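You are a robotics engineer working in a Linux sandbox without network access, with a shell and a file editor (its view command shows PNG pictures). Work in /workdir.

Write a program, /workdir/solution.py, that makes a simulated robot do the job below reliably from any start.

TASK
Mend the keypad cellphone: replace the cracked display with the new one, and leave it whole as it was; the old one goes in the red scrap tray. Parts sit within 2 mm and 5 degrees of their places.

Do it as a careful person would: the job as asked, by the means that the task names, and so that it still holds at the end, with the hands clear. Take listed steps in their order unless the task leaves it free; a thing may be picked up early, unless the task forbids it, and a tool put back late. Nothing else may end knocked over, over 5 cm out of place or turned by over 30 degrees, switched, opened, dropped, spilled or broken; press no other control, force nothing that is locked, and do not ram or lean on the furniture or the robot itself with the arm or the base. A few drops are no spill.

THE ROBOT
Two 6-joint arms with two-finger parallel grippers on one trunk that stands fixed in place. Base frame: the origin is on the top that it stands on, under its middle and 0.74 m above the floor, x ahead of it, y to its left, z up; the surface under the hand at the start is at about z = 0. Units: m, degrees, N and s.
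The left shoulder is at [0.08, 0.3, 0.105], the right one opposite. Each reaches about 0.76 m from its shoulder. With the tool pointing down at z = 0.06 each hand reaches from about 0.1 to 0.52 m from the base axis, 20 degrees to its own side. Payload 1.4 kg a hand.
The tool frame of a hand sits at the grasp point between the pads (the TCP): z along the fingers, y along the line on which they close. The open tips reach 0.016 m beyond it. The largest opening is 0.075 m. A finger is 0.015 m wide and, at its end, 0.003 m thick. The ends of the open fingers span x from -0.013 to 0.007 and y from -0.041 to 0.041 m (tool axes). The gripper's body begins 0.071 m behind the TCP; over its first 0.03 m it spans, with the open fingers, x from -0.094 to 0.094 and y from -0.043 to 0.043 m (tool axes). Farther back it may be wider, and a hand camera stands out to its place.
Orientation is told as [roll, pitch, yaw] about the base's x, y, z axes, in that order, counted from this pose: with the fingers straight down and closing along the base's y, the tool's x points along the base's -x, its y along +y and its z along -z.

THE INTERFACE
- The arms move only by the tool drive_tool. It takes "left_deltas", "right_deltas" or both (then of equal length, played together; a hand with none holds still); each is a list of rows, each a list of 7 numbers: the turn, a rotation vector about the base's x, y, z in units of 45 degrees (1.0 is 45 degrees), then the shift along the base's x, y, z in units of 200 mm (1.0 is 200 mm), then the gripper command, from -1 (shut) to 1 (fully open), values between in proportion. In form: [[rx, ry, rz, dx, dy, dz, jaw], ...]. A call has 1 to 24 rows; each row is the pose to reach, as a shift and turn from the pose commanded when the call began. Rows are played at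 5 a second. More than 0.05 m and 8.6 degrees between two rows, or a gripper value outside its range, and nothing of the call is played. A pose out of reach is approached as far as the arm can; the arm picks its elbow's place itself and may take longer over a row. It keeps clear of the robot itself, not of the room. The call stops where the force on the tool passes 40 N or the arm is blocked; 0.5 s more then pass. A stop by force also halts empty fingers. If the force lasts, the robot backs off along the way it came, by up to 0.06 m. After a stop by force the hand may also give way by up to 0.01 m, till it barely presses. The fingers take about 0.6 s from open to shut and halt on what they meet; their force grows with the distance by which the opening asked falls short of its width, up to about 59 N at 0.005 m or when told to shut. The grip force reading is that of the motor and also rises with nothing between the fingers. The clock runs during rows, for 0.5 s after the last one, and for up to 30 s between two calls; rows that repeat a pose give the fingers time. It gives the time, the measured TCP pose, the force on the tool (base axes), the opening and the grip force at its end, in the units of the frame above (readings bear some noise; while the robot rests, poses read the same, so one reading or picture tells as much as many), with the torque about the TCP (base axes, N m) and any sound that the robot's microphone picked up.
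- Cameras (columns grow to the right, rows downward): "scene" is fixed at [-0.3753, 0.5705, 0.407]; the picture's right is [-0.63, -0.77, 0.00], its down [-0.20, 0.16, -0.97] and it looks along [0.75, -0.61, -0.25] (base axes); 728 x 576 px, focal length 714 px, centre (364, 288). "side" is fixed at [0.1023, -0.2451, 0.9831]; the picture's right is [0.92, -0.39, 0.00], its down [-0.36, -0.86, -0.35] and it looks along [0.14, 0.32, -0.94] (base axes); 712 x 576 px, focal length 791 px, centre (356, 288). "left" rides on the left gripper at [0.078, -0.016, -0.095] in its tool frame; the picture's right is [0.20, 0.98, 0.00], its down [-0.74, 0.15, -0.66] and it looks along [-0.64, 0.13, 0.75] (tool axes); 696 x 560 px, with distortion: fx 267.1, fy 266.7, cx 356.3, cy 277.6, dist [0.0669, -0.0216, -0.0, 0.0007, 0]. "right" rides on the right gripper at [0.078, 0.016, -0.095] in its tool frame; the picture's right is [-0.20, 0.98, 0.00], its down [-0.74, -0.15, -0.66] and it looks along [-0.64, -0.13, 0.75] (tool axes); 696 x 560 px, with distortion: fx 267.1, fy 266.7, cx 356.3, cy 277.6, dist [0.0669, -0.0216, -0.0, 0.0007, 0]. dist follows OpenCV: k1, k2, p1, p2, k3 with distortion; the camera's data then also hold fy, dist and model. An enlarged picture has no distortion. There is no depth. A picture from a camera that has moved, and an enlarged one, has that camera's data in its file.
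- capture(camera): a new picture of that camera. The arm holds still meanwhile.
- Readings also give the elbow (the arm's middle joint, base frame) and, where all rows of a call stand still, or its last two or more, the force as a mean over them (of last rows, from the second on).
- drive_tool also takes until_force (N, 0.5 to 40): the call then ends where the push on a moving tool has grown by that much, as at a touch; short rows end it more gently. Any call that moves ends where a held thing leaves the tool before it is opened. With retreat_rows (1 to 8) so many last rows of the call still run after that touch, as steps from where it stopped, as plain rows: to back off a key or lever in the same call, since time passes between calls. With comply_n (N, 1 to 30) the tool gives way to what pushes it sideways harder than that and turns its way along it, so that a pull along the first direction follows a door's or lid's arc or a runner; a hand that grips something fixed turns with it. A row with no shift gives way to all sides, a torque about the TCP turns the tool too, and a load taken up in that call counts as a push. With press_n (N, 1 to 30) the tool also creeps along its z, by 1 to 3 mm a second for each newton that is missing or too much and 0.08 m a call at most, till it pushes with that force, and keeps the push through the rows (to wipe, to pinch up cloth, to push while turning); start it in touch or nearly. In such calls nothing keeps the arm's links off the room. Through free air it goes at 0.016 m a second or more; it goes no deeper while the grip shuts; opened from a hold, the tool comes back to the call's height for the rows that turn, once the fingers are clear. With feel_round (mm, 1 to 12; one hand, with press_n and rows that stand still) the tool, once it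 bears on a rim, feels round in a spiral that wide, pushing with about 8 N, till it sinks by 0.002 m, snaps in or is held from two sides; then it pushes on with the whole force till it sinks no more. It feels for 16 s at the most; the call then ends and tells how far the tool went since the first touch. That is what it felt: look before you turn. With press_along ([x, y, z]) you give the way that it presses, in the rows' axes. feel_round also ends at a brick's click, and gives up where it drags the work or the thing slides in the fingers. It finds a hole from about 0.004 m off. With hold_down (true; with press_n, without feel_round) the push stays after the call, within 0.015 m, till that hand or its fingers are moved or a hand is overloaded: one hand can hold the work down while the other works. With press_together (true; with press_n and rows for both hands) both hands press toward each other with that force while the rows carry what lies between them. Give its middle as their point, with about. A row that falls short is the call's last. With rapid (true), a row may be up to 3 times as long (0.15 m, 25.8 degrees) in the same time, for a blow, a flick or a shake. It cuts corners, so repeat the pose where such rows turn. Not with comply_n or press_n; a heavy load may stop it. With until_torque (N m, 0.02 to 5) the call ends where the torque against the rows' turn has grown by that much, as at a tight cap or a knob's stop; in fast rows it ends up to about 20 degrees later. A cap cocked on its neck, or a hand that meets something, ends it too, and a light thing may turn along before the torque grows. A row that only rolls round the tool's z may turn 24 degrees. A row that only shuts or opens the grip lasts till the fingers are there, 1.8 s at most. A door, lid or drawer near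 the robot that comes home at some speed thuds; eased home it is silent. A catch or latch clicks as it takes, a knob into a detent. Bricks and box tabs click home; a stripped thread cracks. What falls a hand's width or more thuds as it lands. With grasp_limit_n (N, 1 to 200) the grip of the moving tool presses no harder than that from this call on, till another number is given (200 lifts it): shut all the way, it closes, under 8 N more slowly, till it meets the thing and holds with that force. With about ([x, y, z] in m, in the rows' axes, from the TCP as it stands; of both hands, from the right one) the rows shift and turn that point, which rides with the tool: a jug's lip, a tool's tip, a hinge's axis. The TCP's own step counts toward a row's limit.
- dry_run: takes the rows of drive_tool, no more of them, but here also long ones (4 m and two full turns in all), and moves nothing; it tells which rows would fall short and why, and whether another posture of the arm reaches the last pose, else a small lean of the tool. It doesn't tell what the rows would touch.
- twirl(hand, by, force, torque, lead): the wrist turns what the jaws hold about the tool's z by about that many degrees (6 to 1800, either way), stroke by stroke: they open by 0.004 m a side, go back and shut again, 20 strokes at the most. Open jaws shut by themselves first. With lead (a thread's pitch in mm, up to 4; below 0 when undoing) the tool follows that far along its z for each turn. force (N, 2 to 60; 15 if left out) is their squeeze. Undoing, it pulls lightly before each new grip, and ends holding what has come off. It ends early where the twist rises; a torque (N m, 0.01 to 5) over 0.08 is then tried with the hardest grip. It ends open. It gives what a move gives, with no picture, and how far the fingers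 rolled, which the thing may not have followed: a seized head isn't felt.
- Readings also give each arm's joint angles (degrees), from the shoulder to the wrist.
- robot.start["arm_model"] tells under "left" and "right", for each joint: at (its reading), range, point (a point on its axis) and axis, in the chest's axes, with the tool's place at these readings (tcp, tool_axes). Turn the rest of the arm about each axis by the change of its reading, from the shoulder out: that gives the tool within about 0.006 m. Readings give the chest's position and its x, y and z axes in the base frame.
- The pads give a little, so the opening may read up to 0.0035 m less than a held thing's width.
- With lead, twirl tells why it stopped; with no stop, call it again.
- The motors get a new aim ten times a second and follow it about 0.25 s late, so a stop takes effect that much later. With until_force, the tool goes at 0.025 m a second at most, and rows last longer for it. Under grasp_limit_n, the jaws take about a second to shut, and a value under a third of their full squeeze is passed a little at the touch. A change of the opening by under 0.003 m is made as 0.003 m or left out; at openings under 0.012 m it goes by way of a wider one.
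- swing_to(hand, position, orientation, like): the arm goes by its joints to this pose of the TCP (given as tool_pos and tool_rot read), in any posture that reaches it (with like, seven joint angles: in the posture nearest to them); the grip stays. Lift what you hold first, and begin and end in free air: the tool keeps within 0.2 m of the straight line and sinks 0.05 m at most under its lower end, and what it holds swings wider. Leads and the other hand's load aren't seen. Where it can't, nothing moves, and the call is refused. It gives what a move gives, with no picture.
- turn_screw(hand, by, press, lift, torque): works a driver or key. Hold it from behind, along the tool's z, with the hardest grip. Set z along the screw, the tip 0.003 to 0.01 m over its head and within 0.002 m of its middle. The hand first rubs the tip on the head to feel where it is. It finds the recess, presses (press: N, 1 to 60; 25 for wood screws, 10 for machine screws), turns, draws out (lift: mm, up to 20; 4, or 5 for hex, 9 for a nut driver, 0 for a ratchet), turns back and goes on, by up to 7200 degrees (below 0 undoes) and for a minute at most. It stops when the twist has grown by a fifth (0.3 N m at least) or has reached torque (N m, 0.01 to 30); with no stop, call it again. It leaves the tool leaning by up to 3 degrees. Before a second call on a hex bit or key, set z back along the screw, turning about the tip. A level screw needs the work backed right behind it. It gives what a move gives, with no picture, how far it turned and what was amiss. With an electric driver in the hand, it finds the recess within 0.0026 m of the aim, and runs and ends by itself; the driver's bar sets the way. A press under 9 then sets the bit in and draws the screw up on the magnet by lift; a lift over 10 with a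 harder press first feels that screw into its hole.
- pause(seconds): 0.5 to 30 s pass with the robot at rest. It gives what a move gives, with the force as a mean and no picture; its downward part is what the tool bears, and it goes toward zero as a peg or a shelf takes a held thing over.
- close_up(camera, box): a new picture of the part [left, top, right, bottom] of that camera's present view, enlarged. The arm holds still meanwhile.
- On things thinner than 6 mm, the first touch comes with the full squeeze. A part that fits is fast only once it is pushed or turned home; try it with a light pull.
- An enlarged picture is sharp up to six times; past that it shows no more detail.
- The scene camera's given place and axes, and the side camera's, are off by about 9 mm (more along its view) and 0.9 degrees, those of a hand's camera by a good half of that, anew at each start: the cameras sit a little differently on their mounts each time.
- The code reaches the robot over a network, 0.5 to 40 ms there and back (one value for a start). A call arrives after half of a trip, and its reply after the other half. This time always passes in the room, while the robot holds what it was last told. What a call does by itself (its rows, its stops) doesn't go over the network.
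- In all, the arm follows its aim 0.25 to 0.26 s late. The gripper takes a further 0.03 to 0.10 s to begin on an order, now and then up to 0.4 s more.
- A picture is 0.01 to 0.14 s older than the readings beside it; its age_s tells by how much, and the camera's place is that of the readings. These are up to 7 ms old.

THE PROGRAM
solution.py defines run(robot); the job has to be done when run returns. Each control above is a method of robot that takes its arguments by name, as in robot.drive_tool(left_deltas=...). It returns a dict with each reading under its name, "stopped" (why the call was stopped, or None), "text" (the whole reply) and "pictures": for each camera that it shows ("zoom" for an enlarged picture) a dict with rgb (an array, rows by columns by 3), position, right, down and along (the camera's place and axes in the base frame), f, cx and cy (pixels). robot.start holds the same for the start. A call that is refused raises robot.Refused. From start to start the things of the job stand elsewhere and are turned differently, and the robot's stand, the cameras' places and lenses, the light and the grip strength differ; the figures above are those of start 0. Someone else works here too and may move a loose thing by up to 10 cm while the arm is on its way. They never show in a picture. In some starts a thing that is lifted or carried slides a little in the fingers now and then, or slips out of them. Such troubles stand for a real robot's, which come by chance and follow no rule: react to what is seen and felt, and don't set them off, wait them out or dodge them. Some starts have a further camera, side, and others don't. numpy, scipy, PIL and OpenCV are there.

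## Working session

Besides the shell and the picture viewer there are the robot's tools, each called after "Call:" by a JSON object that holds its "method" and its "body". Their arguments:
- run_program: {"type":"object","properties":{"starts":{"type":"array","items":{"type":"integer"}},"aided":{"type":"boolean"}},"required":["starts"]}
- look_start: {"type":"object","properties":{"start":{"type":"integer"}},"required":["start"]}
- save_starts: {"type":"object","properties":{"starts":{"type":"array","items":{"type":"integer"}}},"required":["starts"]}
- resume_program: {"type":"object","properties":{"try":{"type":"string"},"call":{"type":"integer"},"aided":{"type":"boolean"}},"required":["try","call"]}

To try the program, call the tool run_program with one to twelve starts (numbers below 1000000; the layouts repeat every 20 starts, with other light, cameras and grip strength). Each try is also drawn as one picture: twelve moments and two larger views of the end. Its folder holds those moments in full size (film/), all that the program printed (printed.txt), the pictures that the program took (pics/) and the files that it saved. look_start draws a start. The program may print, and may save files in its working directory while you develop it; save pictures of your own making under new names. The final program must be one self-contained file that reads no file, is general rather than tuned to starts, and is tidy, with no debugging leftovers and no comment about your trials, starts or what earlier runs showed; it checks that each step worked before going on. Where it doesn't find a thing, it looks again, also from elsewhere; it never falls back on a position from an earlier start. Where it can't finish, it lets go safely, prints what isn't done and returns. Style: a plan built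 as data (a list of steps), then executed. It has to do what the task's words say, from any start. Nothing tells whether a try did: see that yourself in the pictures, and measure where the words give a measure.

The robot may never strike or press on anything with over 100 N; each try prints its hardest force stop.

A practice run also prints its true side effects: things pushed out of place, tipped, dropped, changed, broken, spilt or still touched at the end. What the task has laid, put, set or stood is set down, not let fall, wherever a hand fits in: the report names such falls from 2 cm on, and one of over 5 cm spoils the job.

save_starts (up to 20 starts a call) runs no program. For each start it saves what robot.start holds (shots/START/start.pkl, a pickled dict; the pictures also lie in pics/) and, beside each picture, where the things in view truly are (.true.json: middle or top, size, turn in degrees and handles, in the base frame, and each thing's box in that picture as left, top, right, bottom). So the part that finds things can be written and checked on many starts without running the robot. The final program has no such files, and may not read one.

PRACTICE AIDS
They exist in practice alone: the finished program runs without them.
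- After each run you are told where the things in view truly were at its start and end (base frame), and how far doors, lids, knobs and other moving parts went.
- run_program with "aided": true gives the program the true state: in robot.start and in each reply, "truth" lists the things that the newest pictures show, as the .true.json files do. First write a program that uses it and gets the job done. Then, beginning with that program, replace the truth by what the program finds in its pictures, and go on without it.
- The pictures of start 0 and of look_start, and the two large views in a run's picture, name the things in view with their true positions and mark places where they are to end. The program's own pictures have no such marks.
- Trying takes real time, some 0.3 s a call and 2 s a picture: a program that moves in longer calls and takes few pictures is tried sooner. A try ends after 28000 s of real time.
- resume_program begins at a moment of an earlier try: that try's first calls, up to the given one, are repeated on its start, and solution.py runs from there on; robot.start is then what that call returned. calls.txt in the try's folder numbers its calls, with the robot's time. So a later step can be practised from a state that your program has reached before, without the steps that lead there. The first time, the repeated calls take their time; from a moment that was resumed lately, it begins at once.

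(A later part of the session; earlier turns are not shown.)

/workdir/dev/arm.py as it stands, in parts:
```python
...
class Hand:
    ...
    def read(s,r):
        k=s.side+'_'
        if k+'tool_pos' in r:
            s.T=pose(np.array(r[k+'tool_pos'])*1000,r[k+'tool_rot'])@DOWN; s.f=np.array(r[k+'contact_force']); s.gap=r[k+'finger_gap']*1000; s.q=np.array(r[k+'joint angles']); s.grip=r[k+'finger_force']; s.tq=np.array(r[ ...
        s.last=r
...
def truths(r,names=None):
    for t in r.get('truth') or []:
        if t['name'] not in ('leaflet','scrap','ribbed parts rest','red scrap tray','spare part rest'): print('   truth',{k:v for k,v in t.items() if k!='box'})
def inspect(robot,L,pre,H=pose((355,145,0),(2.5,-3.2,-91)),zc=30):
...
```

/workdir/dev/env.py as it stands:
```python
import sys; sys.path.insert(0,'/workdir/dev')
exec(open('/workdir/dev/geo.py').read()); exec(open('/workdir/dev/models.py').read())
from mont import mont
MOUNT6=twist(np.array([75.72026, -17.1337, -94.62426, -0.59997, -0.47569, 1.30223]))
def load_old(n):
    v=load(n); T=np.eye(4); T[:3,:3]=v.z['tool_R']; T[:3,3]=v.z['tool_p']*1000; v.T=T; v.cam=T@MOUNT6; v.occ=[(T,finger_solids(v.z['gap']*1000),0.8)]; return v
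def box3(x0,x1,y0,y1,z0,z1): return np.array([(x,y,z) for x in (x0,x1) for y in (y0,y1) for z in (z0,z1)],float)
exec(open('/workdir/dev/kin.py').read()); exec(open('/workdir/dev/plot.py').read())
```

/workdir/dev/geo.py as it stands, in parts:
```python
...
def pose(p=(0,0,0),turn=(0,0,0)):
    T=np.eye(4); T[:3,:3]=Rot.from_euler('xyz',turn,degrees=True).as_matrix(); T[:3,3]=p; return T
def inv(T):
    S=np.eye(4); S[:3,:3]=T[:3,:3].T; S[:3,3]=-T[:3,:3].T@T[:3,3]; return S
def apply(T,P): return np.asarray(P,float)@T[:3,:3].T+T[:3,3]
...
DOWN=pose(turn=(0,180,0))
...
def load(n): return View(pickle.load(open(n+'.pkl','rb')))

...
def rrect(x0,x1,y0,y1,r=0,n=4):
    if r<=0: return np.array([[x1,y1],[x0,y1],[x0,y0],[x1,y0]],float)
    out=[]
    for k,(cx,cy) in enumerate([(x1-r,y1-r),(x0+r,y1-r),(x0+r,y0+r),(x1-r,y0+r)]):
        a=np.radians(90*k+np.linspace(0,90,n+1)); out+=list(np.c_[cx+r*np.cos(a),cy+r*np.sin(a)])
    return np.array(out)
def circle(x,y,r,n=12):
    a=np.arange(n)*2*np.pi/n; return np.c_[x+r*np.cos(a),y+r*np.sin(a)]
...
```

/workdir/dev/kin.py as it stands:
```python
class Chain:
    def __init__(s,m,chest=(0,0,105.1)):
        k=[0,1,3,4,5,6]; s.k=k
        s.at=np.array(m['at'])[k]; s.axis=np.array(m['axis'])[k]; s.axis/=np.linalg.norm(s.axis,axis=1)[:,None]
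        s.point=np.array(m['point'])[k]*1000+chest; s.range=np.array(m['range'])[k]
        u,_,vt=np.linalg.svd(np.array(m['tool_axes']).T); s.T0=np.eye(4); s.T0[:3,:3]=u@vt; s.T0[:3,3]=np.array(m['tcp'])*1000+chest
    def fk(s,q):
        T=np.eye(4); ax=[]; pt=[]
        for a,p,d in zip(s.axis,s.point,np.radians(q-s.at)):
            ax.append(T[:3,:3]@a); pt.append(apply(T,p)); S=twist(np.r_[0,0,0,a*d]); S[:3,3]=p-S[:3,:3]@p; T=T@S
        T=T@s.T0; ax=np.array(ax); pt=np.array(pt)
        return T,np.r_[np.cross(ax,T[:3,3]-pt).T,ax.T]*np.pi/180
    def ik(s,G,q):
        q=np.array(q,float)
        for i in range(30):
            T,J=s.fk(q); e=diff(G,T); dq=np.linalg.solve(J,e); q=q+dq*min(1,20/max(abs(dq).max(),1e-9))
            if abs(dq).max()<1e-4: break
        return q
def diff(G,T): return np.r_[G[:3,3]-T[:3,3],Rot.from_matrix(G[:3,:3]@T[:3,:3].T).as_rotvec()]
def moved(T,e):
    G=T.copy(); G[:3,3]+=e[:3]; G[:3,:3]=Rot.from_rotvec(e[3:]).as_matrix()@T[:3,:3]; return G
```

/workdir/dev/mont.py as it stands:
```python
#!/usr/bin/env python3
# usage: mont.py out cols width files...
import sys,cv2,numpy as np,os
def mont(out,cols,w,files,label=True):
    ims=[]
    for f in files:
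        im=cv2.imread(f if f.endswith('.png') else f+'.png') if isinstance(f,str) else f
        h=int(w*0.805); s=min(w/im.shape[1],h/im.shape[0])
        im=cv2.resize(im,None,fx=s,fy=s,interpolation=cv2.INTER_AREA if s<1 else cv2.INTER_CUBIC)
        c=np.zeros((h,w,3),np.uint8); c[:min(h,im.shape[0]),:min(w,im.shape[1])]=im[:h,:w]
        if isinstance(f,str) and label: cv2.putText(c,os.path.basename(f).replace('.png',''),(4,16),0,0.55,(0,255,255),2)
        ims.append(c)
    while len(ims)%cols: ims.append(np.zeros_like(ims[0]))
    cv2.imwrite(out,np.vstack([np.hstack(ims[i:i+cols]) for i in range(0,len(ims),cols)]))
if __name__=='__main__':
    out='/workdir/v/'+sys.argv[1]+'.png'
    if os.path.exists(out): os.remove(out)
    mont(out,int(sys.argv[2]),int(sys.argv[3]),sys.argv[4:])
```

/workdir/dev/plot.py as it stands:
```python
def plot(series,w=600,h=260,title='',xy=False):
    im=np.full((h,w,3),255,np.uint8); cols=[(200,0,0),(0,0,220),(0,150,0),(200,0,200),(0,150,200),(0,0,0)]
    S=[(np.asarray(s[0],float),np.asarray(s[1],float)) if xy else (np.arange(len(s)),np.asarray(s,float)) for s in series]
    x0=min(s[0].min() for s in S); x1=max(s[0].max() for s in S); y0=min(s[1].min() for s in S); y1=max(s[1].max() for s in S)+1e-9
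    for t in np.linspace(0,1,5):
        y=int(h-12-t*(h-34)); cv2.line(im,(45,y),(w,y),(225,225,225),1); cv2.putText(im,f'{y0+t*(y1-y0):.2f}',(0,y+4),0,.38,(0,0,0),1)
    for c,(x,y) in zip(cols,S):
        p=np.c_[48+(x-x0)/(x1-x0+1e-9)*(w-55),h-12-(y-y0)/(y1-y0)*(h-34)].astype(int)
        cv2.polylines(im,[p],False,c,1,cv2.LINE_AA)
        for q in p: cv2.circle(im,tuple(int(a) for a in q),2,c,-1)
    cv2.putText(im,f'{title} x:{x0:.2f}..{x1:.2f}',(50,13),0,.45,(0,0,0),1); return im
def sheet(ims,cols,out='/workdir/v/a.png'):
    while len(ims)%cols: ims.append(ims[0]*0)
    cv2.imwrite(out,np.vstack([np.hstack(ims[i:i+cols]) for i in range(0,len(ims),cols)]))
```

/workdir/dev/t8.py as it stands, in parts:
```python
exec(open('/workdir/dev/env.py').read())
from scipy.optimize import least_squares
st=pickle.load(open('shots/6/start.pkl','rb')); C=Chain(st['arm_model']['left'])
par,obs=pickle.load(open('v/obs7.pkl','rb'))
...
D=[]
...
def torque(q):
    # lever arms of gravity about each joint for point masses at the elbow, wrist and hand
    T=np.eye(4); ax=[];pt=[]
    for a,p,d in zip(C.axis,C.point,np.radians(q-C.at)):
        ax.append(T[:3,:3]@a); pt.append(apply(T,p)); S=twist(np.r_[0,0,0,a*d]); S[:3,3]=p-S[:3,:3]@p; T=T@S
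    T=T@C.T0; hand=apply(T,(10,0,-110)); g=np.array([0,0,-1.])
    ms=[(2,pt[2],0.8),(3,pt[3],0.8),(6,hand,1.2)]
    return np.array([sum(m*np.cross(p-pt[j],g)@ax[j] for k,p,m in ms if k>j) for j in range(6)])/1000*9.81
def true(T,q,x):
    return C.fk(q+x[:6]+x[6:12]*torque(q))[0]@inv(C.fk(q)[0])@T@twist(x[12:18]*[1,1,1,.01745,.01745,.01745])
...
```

```bash
cd /workdir; cat > dev/t9.py <<'EOF'
exec(open('/workdir/dev/t8.py').read().split('def true')[0])
del D[20]
Ht=pose((355,160,-0.3),(0,0,-90))@c
np.set_printoptions(precision=2,suppress=True,linewidth=220)
A=[];B=[]
for T,q,O,pre in D:
    Tt=Ht@inv(O)@inv(MOUNT6); e=diff(Tt,T); J=C.fk(q)[1]; R=T[:3,:3]; t=torque(q)
    M=np.zeros((6,6)); M[:3,:3]=R; M[3:,3:]=R*.01745
    Bs=np.eye(6); Bs[3:,3:]*=.01745; Bs[:3,3:]=-np.cross(np.eye(3),T[:3,3]-[60,300,0]).T*.01745*-1
    S=np.diag([1,1,1,57.3,57.3,57.3])
    A.append(S@np.c_[J,J*t,J*np.tanh(t/.1),M,Bs]); B.append(S@e)
A=np.vstack(A);B=np.concatenate(B)
z=[1e-4]*6
for name,sig in (('off+mount',[3]*6+z+z+[8,8,8,3,3,3]+z),('off+sag+mount',[3]*6+[.3,.5,.5,3,3,3]+z+[8,8,8,3,3,3]+z),('off+lash+mount',[3]*6+z+[1]*6+[8,8,8,3,3,3]+z),('off+sag+lash+mount',[3]*6+[.3,.5,.5,3,3,3]+[1]*6+[8,8,8,3,3,3]+z),('all',[3]*6+[.3,.5,.5,3,3,3]+[1]*6+[8,8,8,3,3,3]+[8,8,8,2,2,2])):
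    sig=np.array(sig); x=np.linalg.solve(A.T@A/.09+np.diag(1/sig**2),A.T@B/.09); r=(B-A@x).reshape(-1,6)
    print(name,r.std(0)); print(x.reshape(-1,6))
print(r)
EOF
python3 dev/t9.py
```

```text
off+mount [1.35 1.5  1.19 0.22 0.38 0.11]
[[-1.11  2.86 -4.62  5.37  0.85 -0.16]
 [ 0.   -0.    0.    0.   -0.    0.  ]
 [ 0.    0.   -0.    0.   -0.    0.  ]
 [ 2.21 -1.11  7.02  0.03  0.5   0.28]
 [ 0.   -0.    0.    0.    0.    0.  ]]
off+sag+mount [0.66 1.42 0.23 0.32 0.5  0.15]
[[-0.99  7.25 -7.07  4.88  0.95 -0.14]
 [ 0.   -0.49  0.63 -1.04 -2.62  0.4 ]
 [ 0.    0.   -0.   -0.    0.    0.  ]
 [-1.84 -0.78  0.31 -0.11 -1.19  0.23]
 [ 0.    0.    0.   -0.    0.    0.  ]]
off+lash+mount [1.07 1.5  1.25 0.27 0.3  0.11]
[[-1.11  2.76 -4.18  5.62  0.83 -0.17]
 [ 0.   -0.    0.    0.   -0.   -0.  ]
 [ 0.    0.31 -0.46  0.12 -0.45  0.39]
 [ 0.98 -0.75  6.27 -0.13  0.02  0.25]
 [ 0.   -0.    0.    0.    0.    0.  ]]
off+sag+lash+mount [0.57 1.39 0.22 0.31 0.54 0.17]
[[-0.98  6.41 -6.69  4.96  0.97 -0.13]
 [ 0.   -0.48  0.68 -0.5  -2.91 -1.73]
 [ 0.    0.71 -0.74 -0.22  0.28  0.28]
 [-1.37 -0.92  1.1  -0.03 -1.04  0.23]
 [ 0.    0.    0.   -0.    0.    0.  ]]
all [0.37 0.43 0.23 0.2  0.31 0.09]
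[[ 0.27 -2.08  1.14  4.53  0.92  0.53]
 [ 0.    0.12 -0.02 -1.39 -2.22  1.27]
 [ 0.   -0.23  0.13 -0.05  0.24  0.2 ]
 [-4.14 -0.13 -2.06  0.   -0.95 -0.51]
 [23.05 -1.94 -8.95  0.18  0.08 -0.12]]
[[-0.31 -0.14  0.06  0.14 -0.35 -0.07]
 [-0.13 -0.23 -0.18  0.11 -0.21 -0.01]
 [ 0.78  0.65 -0.43 -0.12  0.65  0.09]
 [-0.55 -0.41  0.11 -0.18  0.34 -0.13]
 [ 0.04  0.55 -0.27 -0.02 -0.17  0.19]
 [-0.24  0.19  0.22  0.1   0.03  0.02]
 [ 0.48  0.15  0.02  0.   -0.43 -0.05]
 [-0.2  -0.39 -0.11  0.05 -0.23 -0.06]
 [ 0.37  0.41 -0.34 -0.18  0.62  0.07]
 [-0.54 -0.05 -0.06 -0.3   0.13 -0.16]
 [ 0.24  0.43 -0.28 -0.01 -0.19  0.16]
 [-0.21  0.4   0.33 -0.01 -0.26  0.06]
 [ 0.27 -0.23  0.24 -0.22 -0.24 -0.03]
 [-0.48 -0.45  0.47  0.57 -0.46  0.  ]
 [ 0.06  0.04 -0.17  0.06  0.52 -0.14]
 [ 0.18  0.13 -0.03 -0.24  0.22  0.02]
 [ 0.43  0.52 -0.13 -0.06  0.17  0.13]
 [ 0.2   0.14 -0.09  0.03 -0.01  0.  ]
 [ 0.17  0.54  0.22 -0.16 -0.21 -0.  ]
 [-0.74 -0.79  0.17  0.21 -0.12 -0.03]
 [-0.1  -0.9   0.05 -0.32  0.18 -0.06]
 [ 0.18 -0.07 -0.17  0.36 -0.19 -0.01]
 [ 0.13 -0.49  0.34 -0.    0.06 -0.04]]
```

```bash
cd /workdir; cat > /tmp/a.py <<'EOF'
exec(open('/workdir/dev/env.py').read())
import glob
ims=[]
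st=pickle.load(open('shots/6/start.pkl','rb')); C=Chain(st['arm_model']['left'])
for z in (20,45,80,120,200):
  ok=[]
  for r in range(60,520,5):
    q=C.ik(pose((60+r,300,z))@DOWN,[0,20,90,60,90,0])
    if np.linalg.norm(diff(C.fk(q)[0],pose((60+r,300,z))@DOWN))<.1 and (q>C.range[:,0]).all() and (q<C.range[:,1]).all(): ok.append((r,q))
  print(z,ok[0],ok[-1])
for n in range(20):
    T={}
    for f in glob.glob(f'shots/{n}/pics/*.true.json'):
        j=json.load(open(f)); j=j if isinstance(j,list) else j.get('things') or j.get('truth')
        for t in j: T[t['name']]=t
    g=lambda k:np.array(T[k]['centre'][:2])*1000
    L,R=np.array([60,300]),np.array([60,-300]); d=np.linalg.norm
    print(n,'phone',g('red back cover').round(),'%.0f'%d(g('red back cover')-L),'| disp',g('new display').round(),T['new display']['yaw'],'L %.0f R %.0f'%(d(g('new display')-L),d(g('new display')-R)),'| tray L %.0f R %.0f'%(d(g('red scrap tray')-L),d(g('red scrap tray')-R)),'| rows',[round(d(g('ribbed parts rest')+[k,0]-L)) for k in (-75,0,75)])
    im=np.full((380,480,3),255,np.uint8); P=lambda p:np.c_[(600-p[:,1])*.48,(720-p[:,0])*.48].astype(np.int32)
    for k,t in T.items():
        if 'centre' not in t or k=='grey chassis': continue
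        s=np.array(t['size'][:2])*500
        if k=='red back cover': cv2.polylines(im,[P(apply(pose((*g(k),0),(0,0,-90)),np.c_[rrect(-94,100,-44,44),np.zeros(4)]))],True,(90,90,90),1)
        cv2.polylines(im,[P(apply(pose((*g(k),0),(0,0,t['yaw'])),np.c_[rrect(-s[0],s[0],-s[1],s[1]),np.zeros(4)]))],True,(0,0,200) if 'red' in k else (200,0,0),1)
    for b in (L,R):
        for r in (45,140,440): cv2.polylines(im,[P(circle(*b,r,60))],True,(0,170,0),1)
    cv2.polylines(im,[P(circle(0,0,45,20))],True,(0,0,0),1); cv2.putText(im,str(n),(5,20),0,.6,(0,0,0),2); im[-1]=0; im[:,-1]=0; ims.append(im)
sheet(ims,4)
EOF
python3 /tmp/a.py
```

```text
20 (60, array([ -0.02, -38.01, 153.87,  64.15,  90.  ,  -0.02])) (465, array([-0.  , 66.16, 26.51, 87.32, 90.  ,  0.  ]))
45 (60, array([ -0.02, -39.24, 148.53,  70.71,  90.  ,  -0.02])) (450, array([-0.01, 58.64, 35.35, 86.01, 90.  ,  0.  ]))
80 (60, array([ -0.02, -39.49, 140.66,  78.84,  90.  ,  -0.02])) (425, array([-0.01, 49.44, 44.39, 86.17, 90.  ,  0.  ]))
120 (60, array([ -0.02, -38.28, 131.09,  87.2 ,  90.  ,  -0.02])) (390, array([-0.01, 39.22, 52.96, 87.82, 90.  ,  0.  ]))Traceback (most recent call last):
  File "/tmp/a.py", line 10, in <module>
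    print(z,ok[0],ok[-1])
            ~~^^^
IndexError: list index out of range
```

View /workdir/v/a.png

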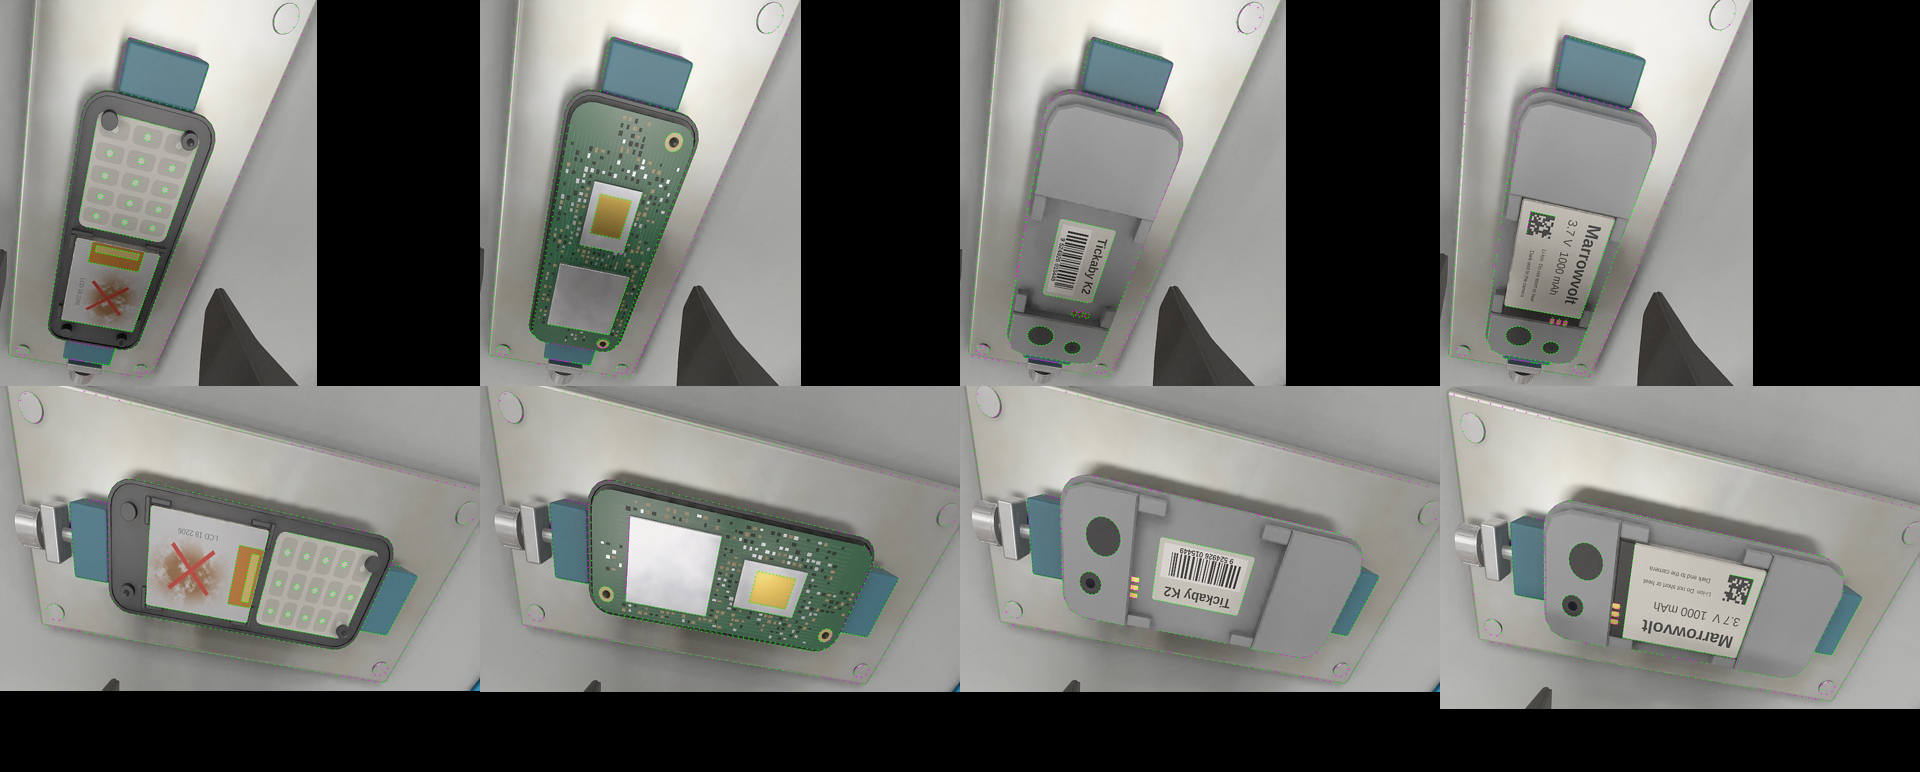

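```bash
cd /workdir; sed -i 's/(20,45,80,120,200)/(140,160)/; s/print(z,ok\[0\],ok\[-1\])/print(z,ok[:1],ok[-1:])/' /tmp/a.py; python3 /tmp/a.py
```

```text
140 [(85, array([ -0.02, -31.55, 123.83,  87.72,  90.  ,  -0.01]))] [(360, array([-0.01, 31.17, 61.32, 87.51, 90.  ,  0.  ]))]
160 [(125, array([ -0.01, -21.83, 114.13,  87.69,  90.  ,  -0.01]))] [(320, array([-0.01, 21.49, 70.95, 87.56, 90.  , -0.  ]))]
0 phone [305. 110.] 310 | disp [192.   5.] -107.0 L 323 R 332 | tray L 519 R 354 | rows [169, 243, 317]
1 phone [255. 210.] 215 | disp [132.  17.] -120.0 L 292 R 325 | tray L 409 R 379 | rows [177, 233, 297]
2 phone [355.  10.] 414 | disp [ 167. -149.] -127.0 L 462 R 185 | tray L 630 R 364 | rows [225, 297, 371]
3 phone [355. 160.] 327 | disp [175.  39.] -109.0 L 285 R 358 | tray L 513 R 423 | rows [231, 302, 375]
4 phone [255. 110.] 272 | disp [124.   1.] -91.0 L 306 R 308 | tray L 491 R 312 | rows [120, 193, 267]
5 phone [355.  10.] 414 | disp [ 183. -111.] -90.0 L 429 R 225 | tray L 630 R 364 | rows [225, 297, 371]
6 phone [355. 160.] 327 | disp [227.  94.] -116.0 L 265 R 428 | tray L 513 R 423 | rows [231, 302, 375]
7 phone [355.  60.] 380 | disp [ 203. -103.] -60.0 L 428 R 243 | tray L 589 R 378 | rows [216, 290, 365]
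8 phone [305. 110.] 310 | disp [204.  -1.] -81.0 L 334 R 332 | tray L 519 R 354 | rows [169, 243, 317]
9 phone [355. 210.] 308 | disp [191.  83.] -65.0 L 253 R 405 | tray L 478 R 452 | rows [254, 320, 389]
10 phone [305.  60.] 343 | disp [ 184. -141.] -119.0 L 458 R 202 | tray L 560 R 332 | rows [166, 240, 315]
11 phone [355.  10.] 414 | disp [ 285. -150.] -76.0 L 503 R 270 | tray L 630 R 364 | rows [225, 297, 371]
12 phone [255.  60.] 309 | disp [134. -21.] -54.0 L 329 R 289 | tray L 535 R 286 | rows [116, 191, 265]
13 phone [255. 110.] 272 | disp [136.  44.] -101.0 L 267 R 352 | tray L 491 R 312 | rows [120, 193, 267]
14 phone [355. 110.] 351 | disp [232. -67.] -75.0 L 405 R 290 | tray L 550 R 398 | rows [218, 292, 367]
15 phone [305. 110.] 310 | disp [184.  37.] -120.0 L 291 R 359 | tray L 519 R 354 | rows [169, 243, 317]
16 phone [305.  60.] 343 | disp [121. -26.] -69.0 L 332 R 281 | tray L 560 R 332 | rows [166, 240, 315]
17 phone [305.  60.] 343 | disp [189. -57.] -116.0 L 380 R 275 | tray L 560 R 332 | rows [166, 240, 315]
18 phone [355.  10.] 414 | disp [215. -77.] -62.0 L 408 R 272 | tray L 630 R 364 | rows [225, 297, 371]
19 phone [355. 110.] 351 | disp [236.   5.] -111.0 L 344 R 352 | tray L 550 R 398 | rows [218, 292, 367]
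```

View /workdir/v/a.png

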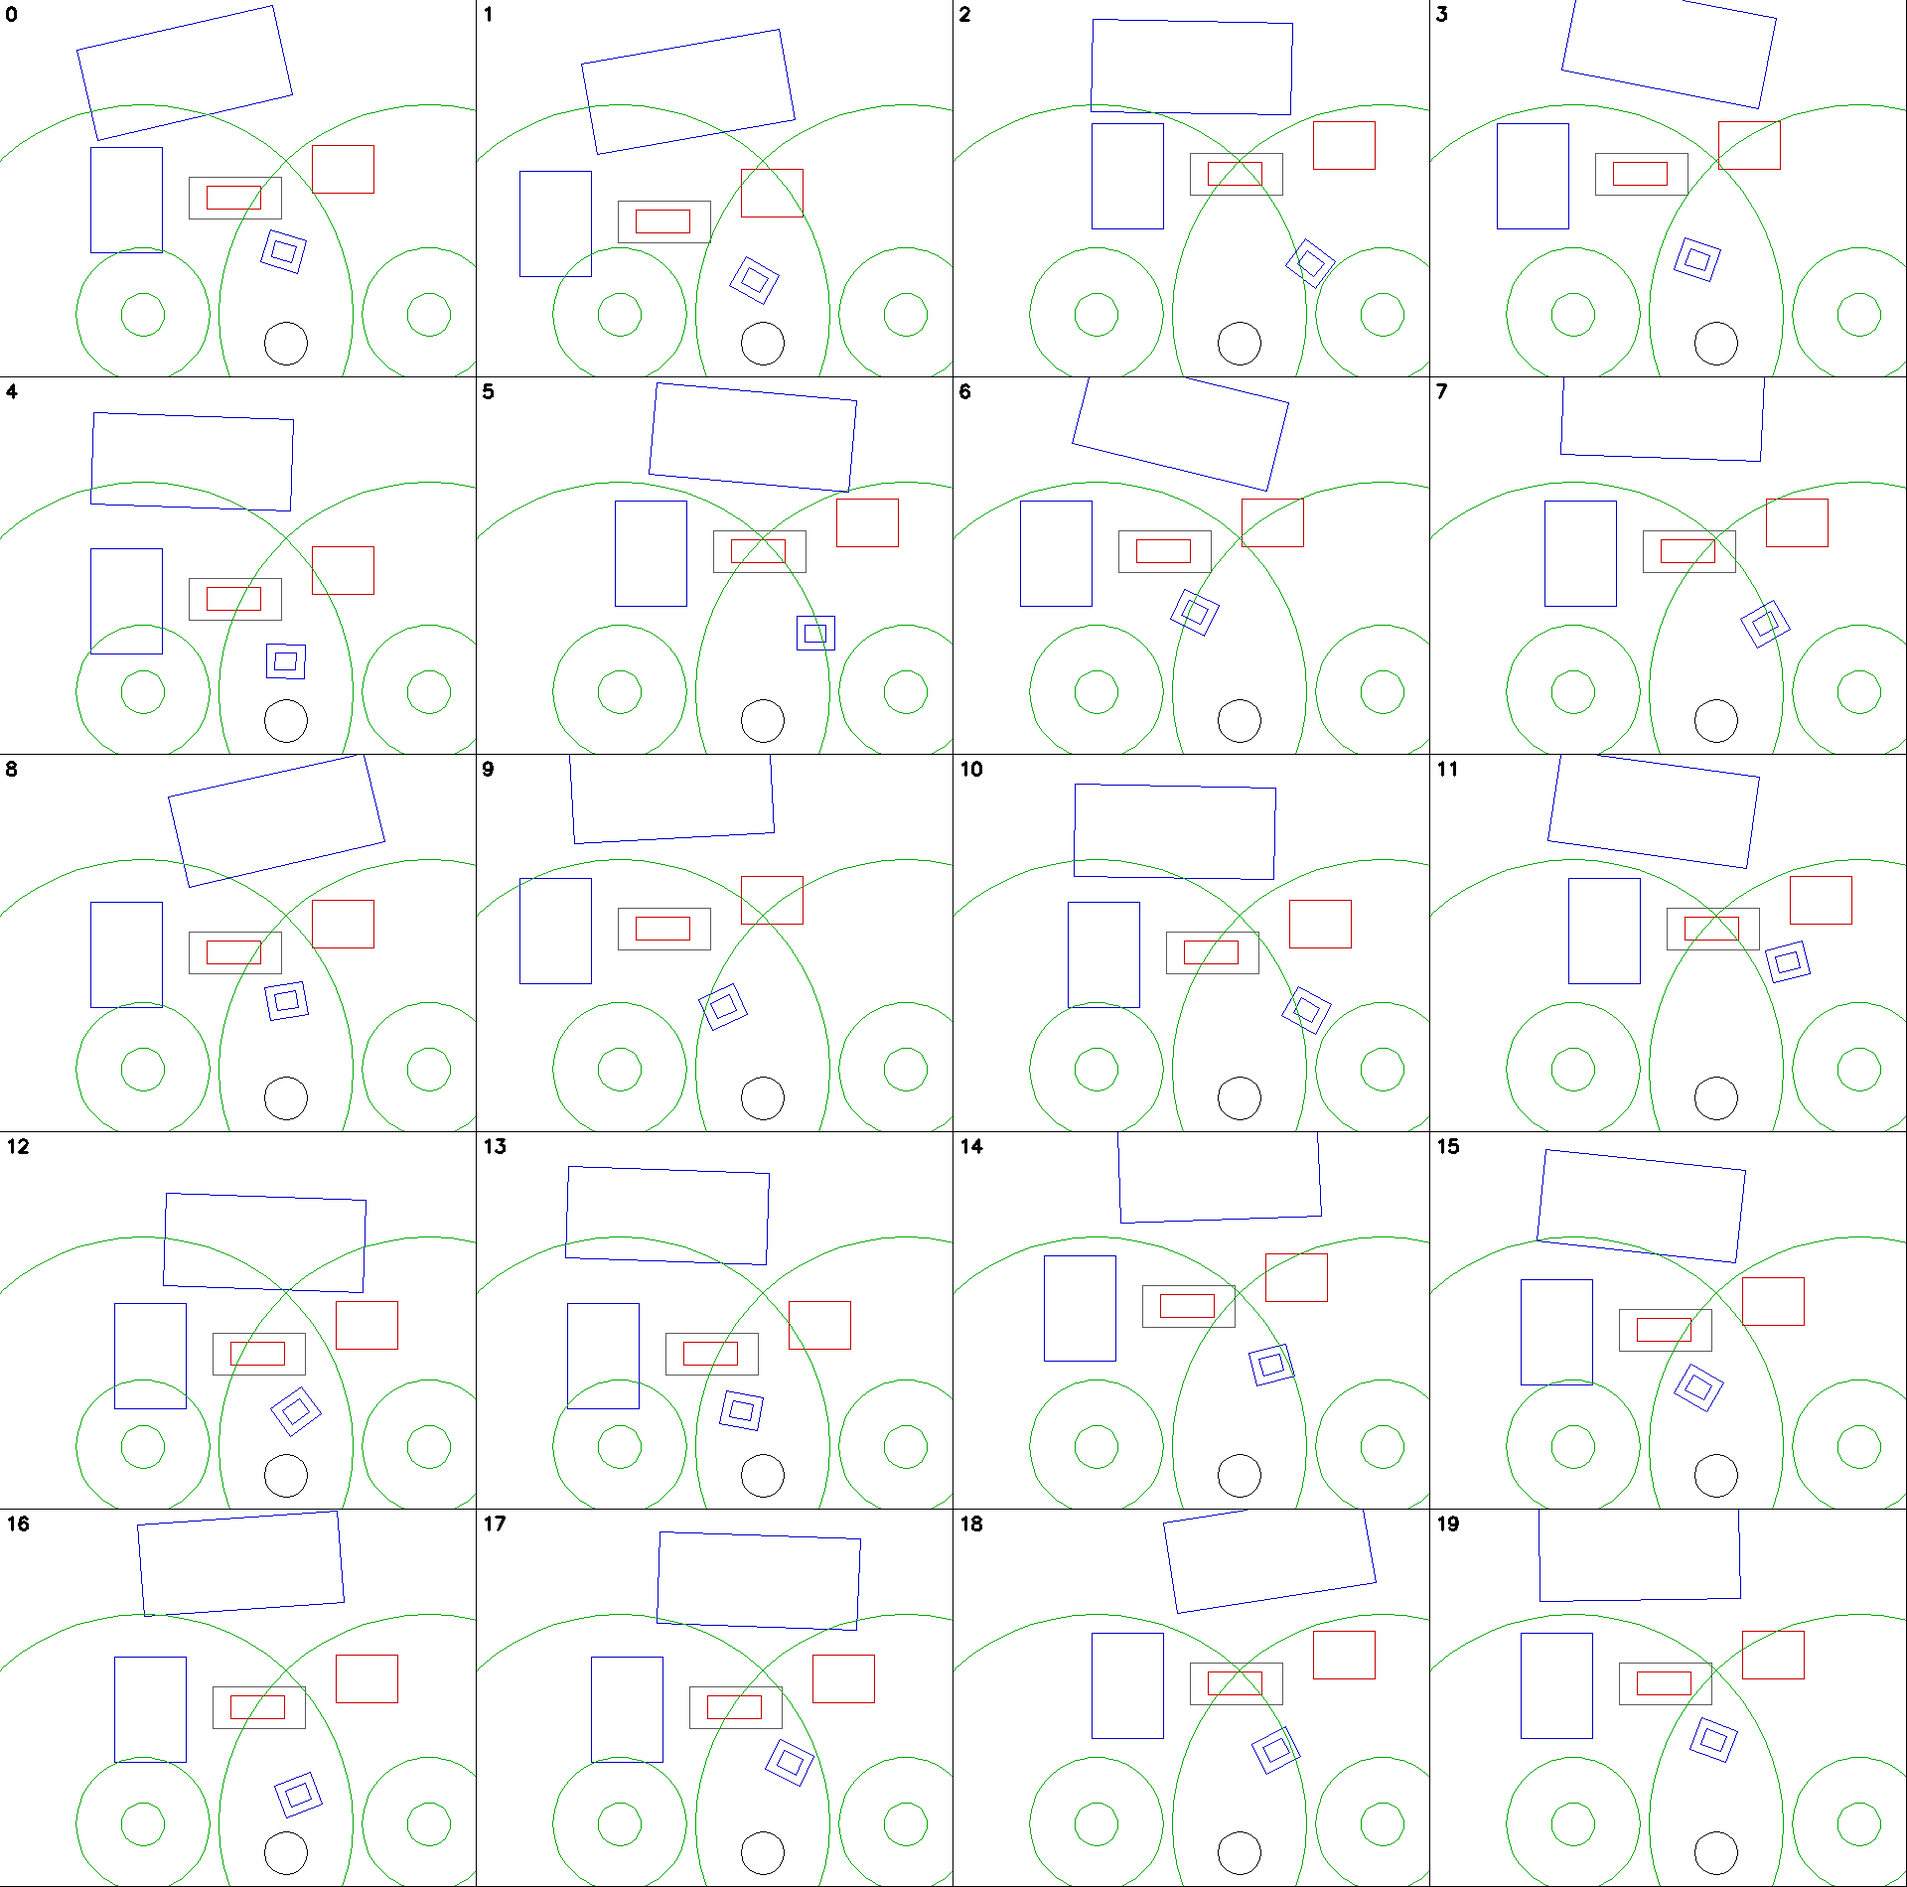

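```bash
mkdir -p /workdir/src; cd /workdir; cat > src/a_geometry.py <<'EOF'
"""Replace the cracked display of a keypad phone that lies face down in a vice.

Lengths are in millimetres and angles in degrees.  Each hand finds things with its own camera, by
fitting edge models to its pictures, and looks again as it comes near, because the arm's readings
are off by an amount that changes with its posture.  The left hand works on the phone; what it
cannot reach is passed to or from the right hand by way of the bench.
"""
import copy
import functools
import itertools
from dataclasses import dataclass

import cv2
import numpy as np
from scipy.spatial import ConvexHull
from scipy.spatial.transform import Rotation

norm = np.linalg.norm


class Trouble(Exception):
    """A step did not have the effect that it should."""


class Slipped(Trouble):
    """The hand no longer holds its part."""


# ---------------------------------------------------------------------------------- rigid motions

def pose(x=0.0, y=0.0, z=0.0, roll=0.0, pitch=0.0, yaw=0.0):
    frame = np.eye(4)
    frame[:3, :3] = Rotation.from_euler("xyz", [roll, pitch, yaw], degrees=True).as_matrix()
    frame[:3, 3] = x, y, z
    return frame


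def inv(frame):
    return np.linalg.inv(frame)


def apply(frame, points):
    return np.asarray(points, float) @ frame[:3, :3].T + frame[:3, 3]


def twist(motion):
    """The frame for a shift and a rotation vector."""
    frame = np.eye(4)
    frame[:3, :3] = Rotation.from_rotvec(motion[3:], degrees=True).as_matrix()
    frame[:3, 3] = motion[:3]
    return frame


def offset(goal, now=np.eye(4)):
    """The shift and rotation vector, in the outer axes, that take one frame to another."""
    turn = Rotation.from_matrix(goal[:3, :3] @ now[:3, :3].T).as_rotvec(degrees=True)
    return np.r_[goal[:3, 3] - now[:3, 3], turn]


def rigid(axes, origin):
    """The frame with these (rounded) axes."""
    frame = np.eye(4)
    frame[:3, :3] = Rotation.from_matrix(np.transpose(axes)).as_matrix()
    frame[:3, 3] = origin
    return frame


def heading(frame):
    return np.degrees(np.arctan2(frame[1, 0], frame[0, 0]))


def wrap(angle):
    return (angle + 180) % 360 - 180


DOWN = pose(pitch=180)  # the tool's axes when it points down with no yaw
HALF_TURN = pose(yaw=180)


EOF
cat > src/d_arm.py <<'EOF'
# ------------------------------------------------------------------------------------------- arms

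class Chain:
    """Kinematics of one arm, from the robot's own description of it."""

    def __init__(self, model, chest):
        self.live = [i for i, axis in enumerate(model["axis"]) if any(axis)]
        self.zero, axes, points, self.range = (
            np.array(model[key])[self.live] for key in ("at", "axis", "point", "range"))
        self.axes = axes / norm(axes, axis=1)[:, None]
        self.points = (points + chest) * 1000
        self.tool = rigid(model["tool_axes"], np.add(model["tcp"], chest) * 1000)
        self.foot = self.points[0, :2]

    def forward(self, joints):
        """The tool's frame and its change per degree of each joint."""
        frame, axes, points = np.eye(4), [], []
        for axis, point, angle in zip(self.axes, self.points, joints - self.zero):
            axes.append(frame[:3, :3] @ axis)
            points.append(apply(frame, point))
            link = np.eye(4)
            link[:3, :3] = cv2.Rodrigues(axis * np.radians(angle))[0]
            link[:3, 3] = point - link[:3, :3] @ point
            frame = frame @ link
        frame = frame @ self.tool
        sweep = np.radians(np.cross(axes, frame[:3, 3] - points))
        return frame, np.c_[sweep, axes].T

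    def bearing(self, frame):
        """The direction in which a frame lies, seen from the arm's foot."""
        x, y = frame[:2, 3] - self.foot
        return np.degrees(np.arctan2(y, x))

    def solve(self, goal):
        """Joint angles for a pose with the tool about downward, or None if there are none."""
        bearing = self.bearing(goal)
        joints = np.array([-bearing, 15, 100, 65, 90, wrap(heading(goal @ DOWN) - bearing)])
        for _ in range(25):
            frame, slope = self.forward(joints)
            step = np.linalg.solve(slope, offset(goal, frame))
            joints = joints + step / max(1, abs(step).max() / 20)
            if abs(step).max() < 1e-3:
                return joints
        return None

    def reaches(self, goal, margin=4):
        joints = self.solve(goal)
        return joints is not None and all(
            (joints > self.range[:, 0] + margin) & (joints < self.range[:, 1] - margin))

    def leaned(self, goal):
        """The goal, with the tool leaning outward by as much as it takes to reach it."""
        plane = pose(*goal[:3, 3], yaw=self.bearing(goal))
        for lean in range(35):
            leaning = plane @ pose(pitch=-lean) @ inv(plane) @ goal
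            if self.reaches(leaning, margin=3):
                return leaning
        raise Trouble("a place is out of the arm's reach")


EOF
cat > /tmp/exp.py <<'EOF'
import pickle
def run(robot):
    for side,sg in (('left',1),('right',-1)):
        C=Chain(robot.start['arm_model'][side],robot.start['chest position']); st={'r':robot.start}
        def T(): r=st['r']; return pose(*np.array(r[side+'_tool_pos'])*1000,*r[side+'_tool_rot'])@DOWN
        mount=inv(T())@rigid([robot.start['pictures'][side][k] for k in ('right','down','along')],np.array(robot.start['pictures'][side]['position'])*1000)
        def move(G):
            q0,q1=C.solve(T()),C.solve(C.leaned(G)); A=C.forward(q0)[0]; e=offset(C.forward(q1)[0],A)
            n=int(max(3,np.ceil(max(norm(e[:3])/25,norm(e[3:])/5)))); u=np.r_[np.arange(1,n+1)/n,1,1]; u=u*u*(3-2*u)
            D=[offset(C.forward(q0+a*(q1-q0))[0],A) for a in u]
            st['r']=r=robot.drive_tool(**{side+'_deltas':[[*(d[3:]/45),*(d[:3]/200),1.0] for d in D]})
            print(side,offset(T(),G).round(1),r['stopped'],r[side+'_contact_force'],r[side+'_joint angles'])
        def save(z,name):
            z=dict(z); z.update(T=T(),mount=mount,gap=st['r'][side+'_finger_gap']*1000,truth=robot.start.get('truth')); pickle.dump(z,open(name+'.pkl','wb'))
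        def at(b,r,z,q7): return pose(*C.foot,0,yaw=b)@pose(r,0,z,yaw=q7)@DOWN
        move(at(0,270,130,0))
        save(robot.close_up(camera=side,box=[215,165,495,390])['pictures']['zoom'],side+'_cal')
        for k,b in enumerate((35,5,-25,-55) if side=='left' else (-5,-30,-55)):
            move(at(sg*b,270,130,-sg*60)); save(robot.capture(camera=side)['pictures'][side],f'{side}_s{k}')
        move(at(sg*10,250,130,-sg*60))
EOF
cat src/a_geometry.py src/d_arm.py /tmp/exp.py > solution.py
```

```text
(no output)
```

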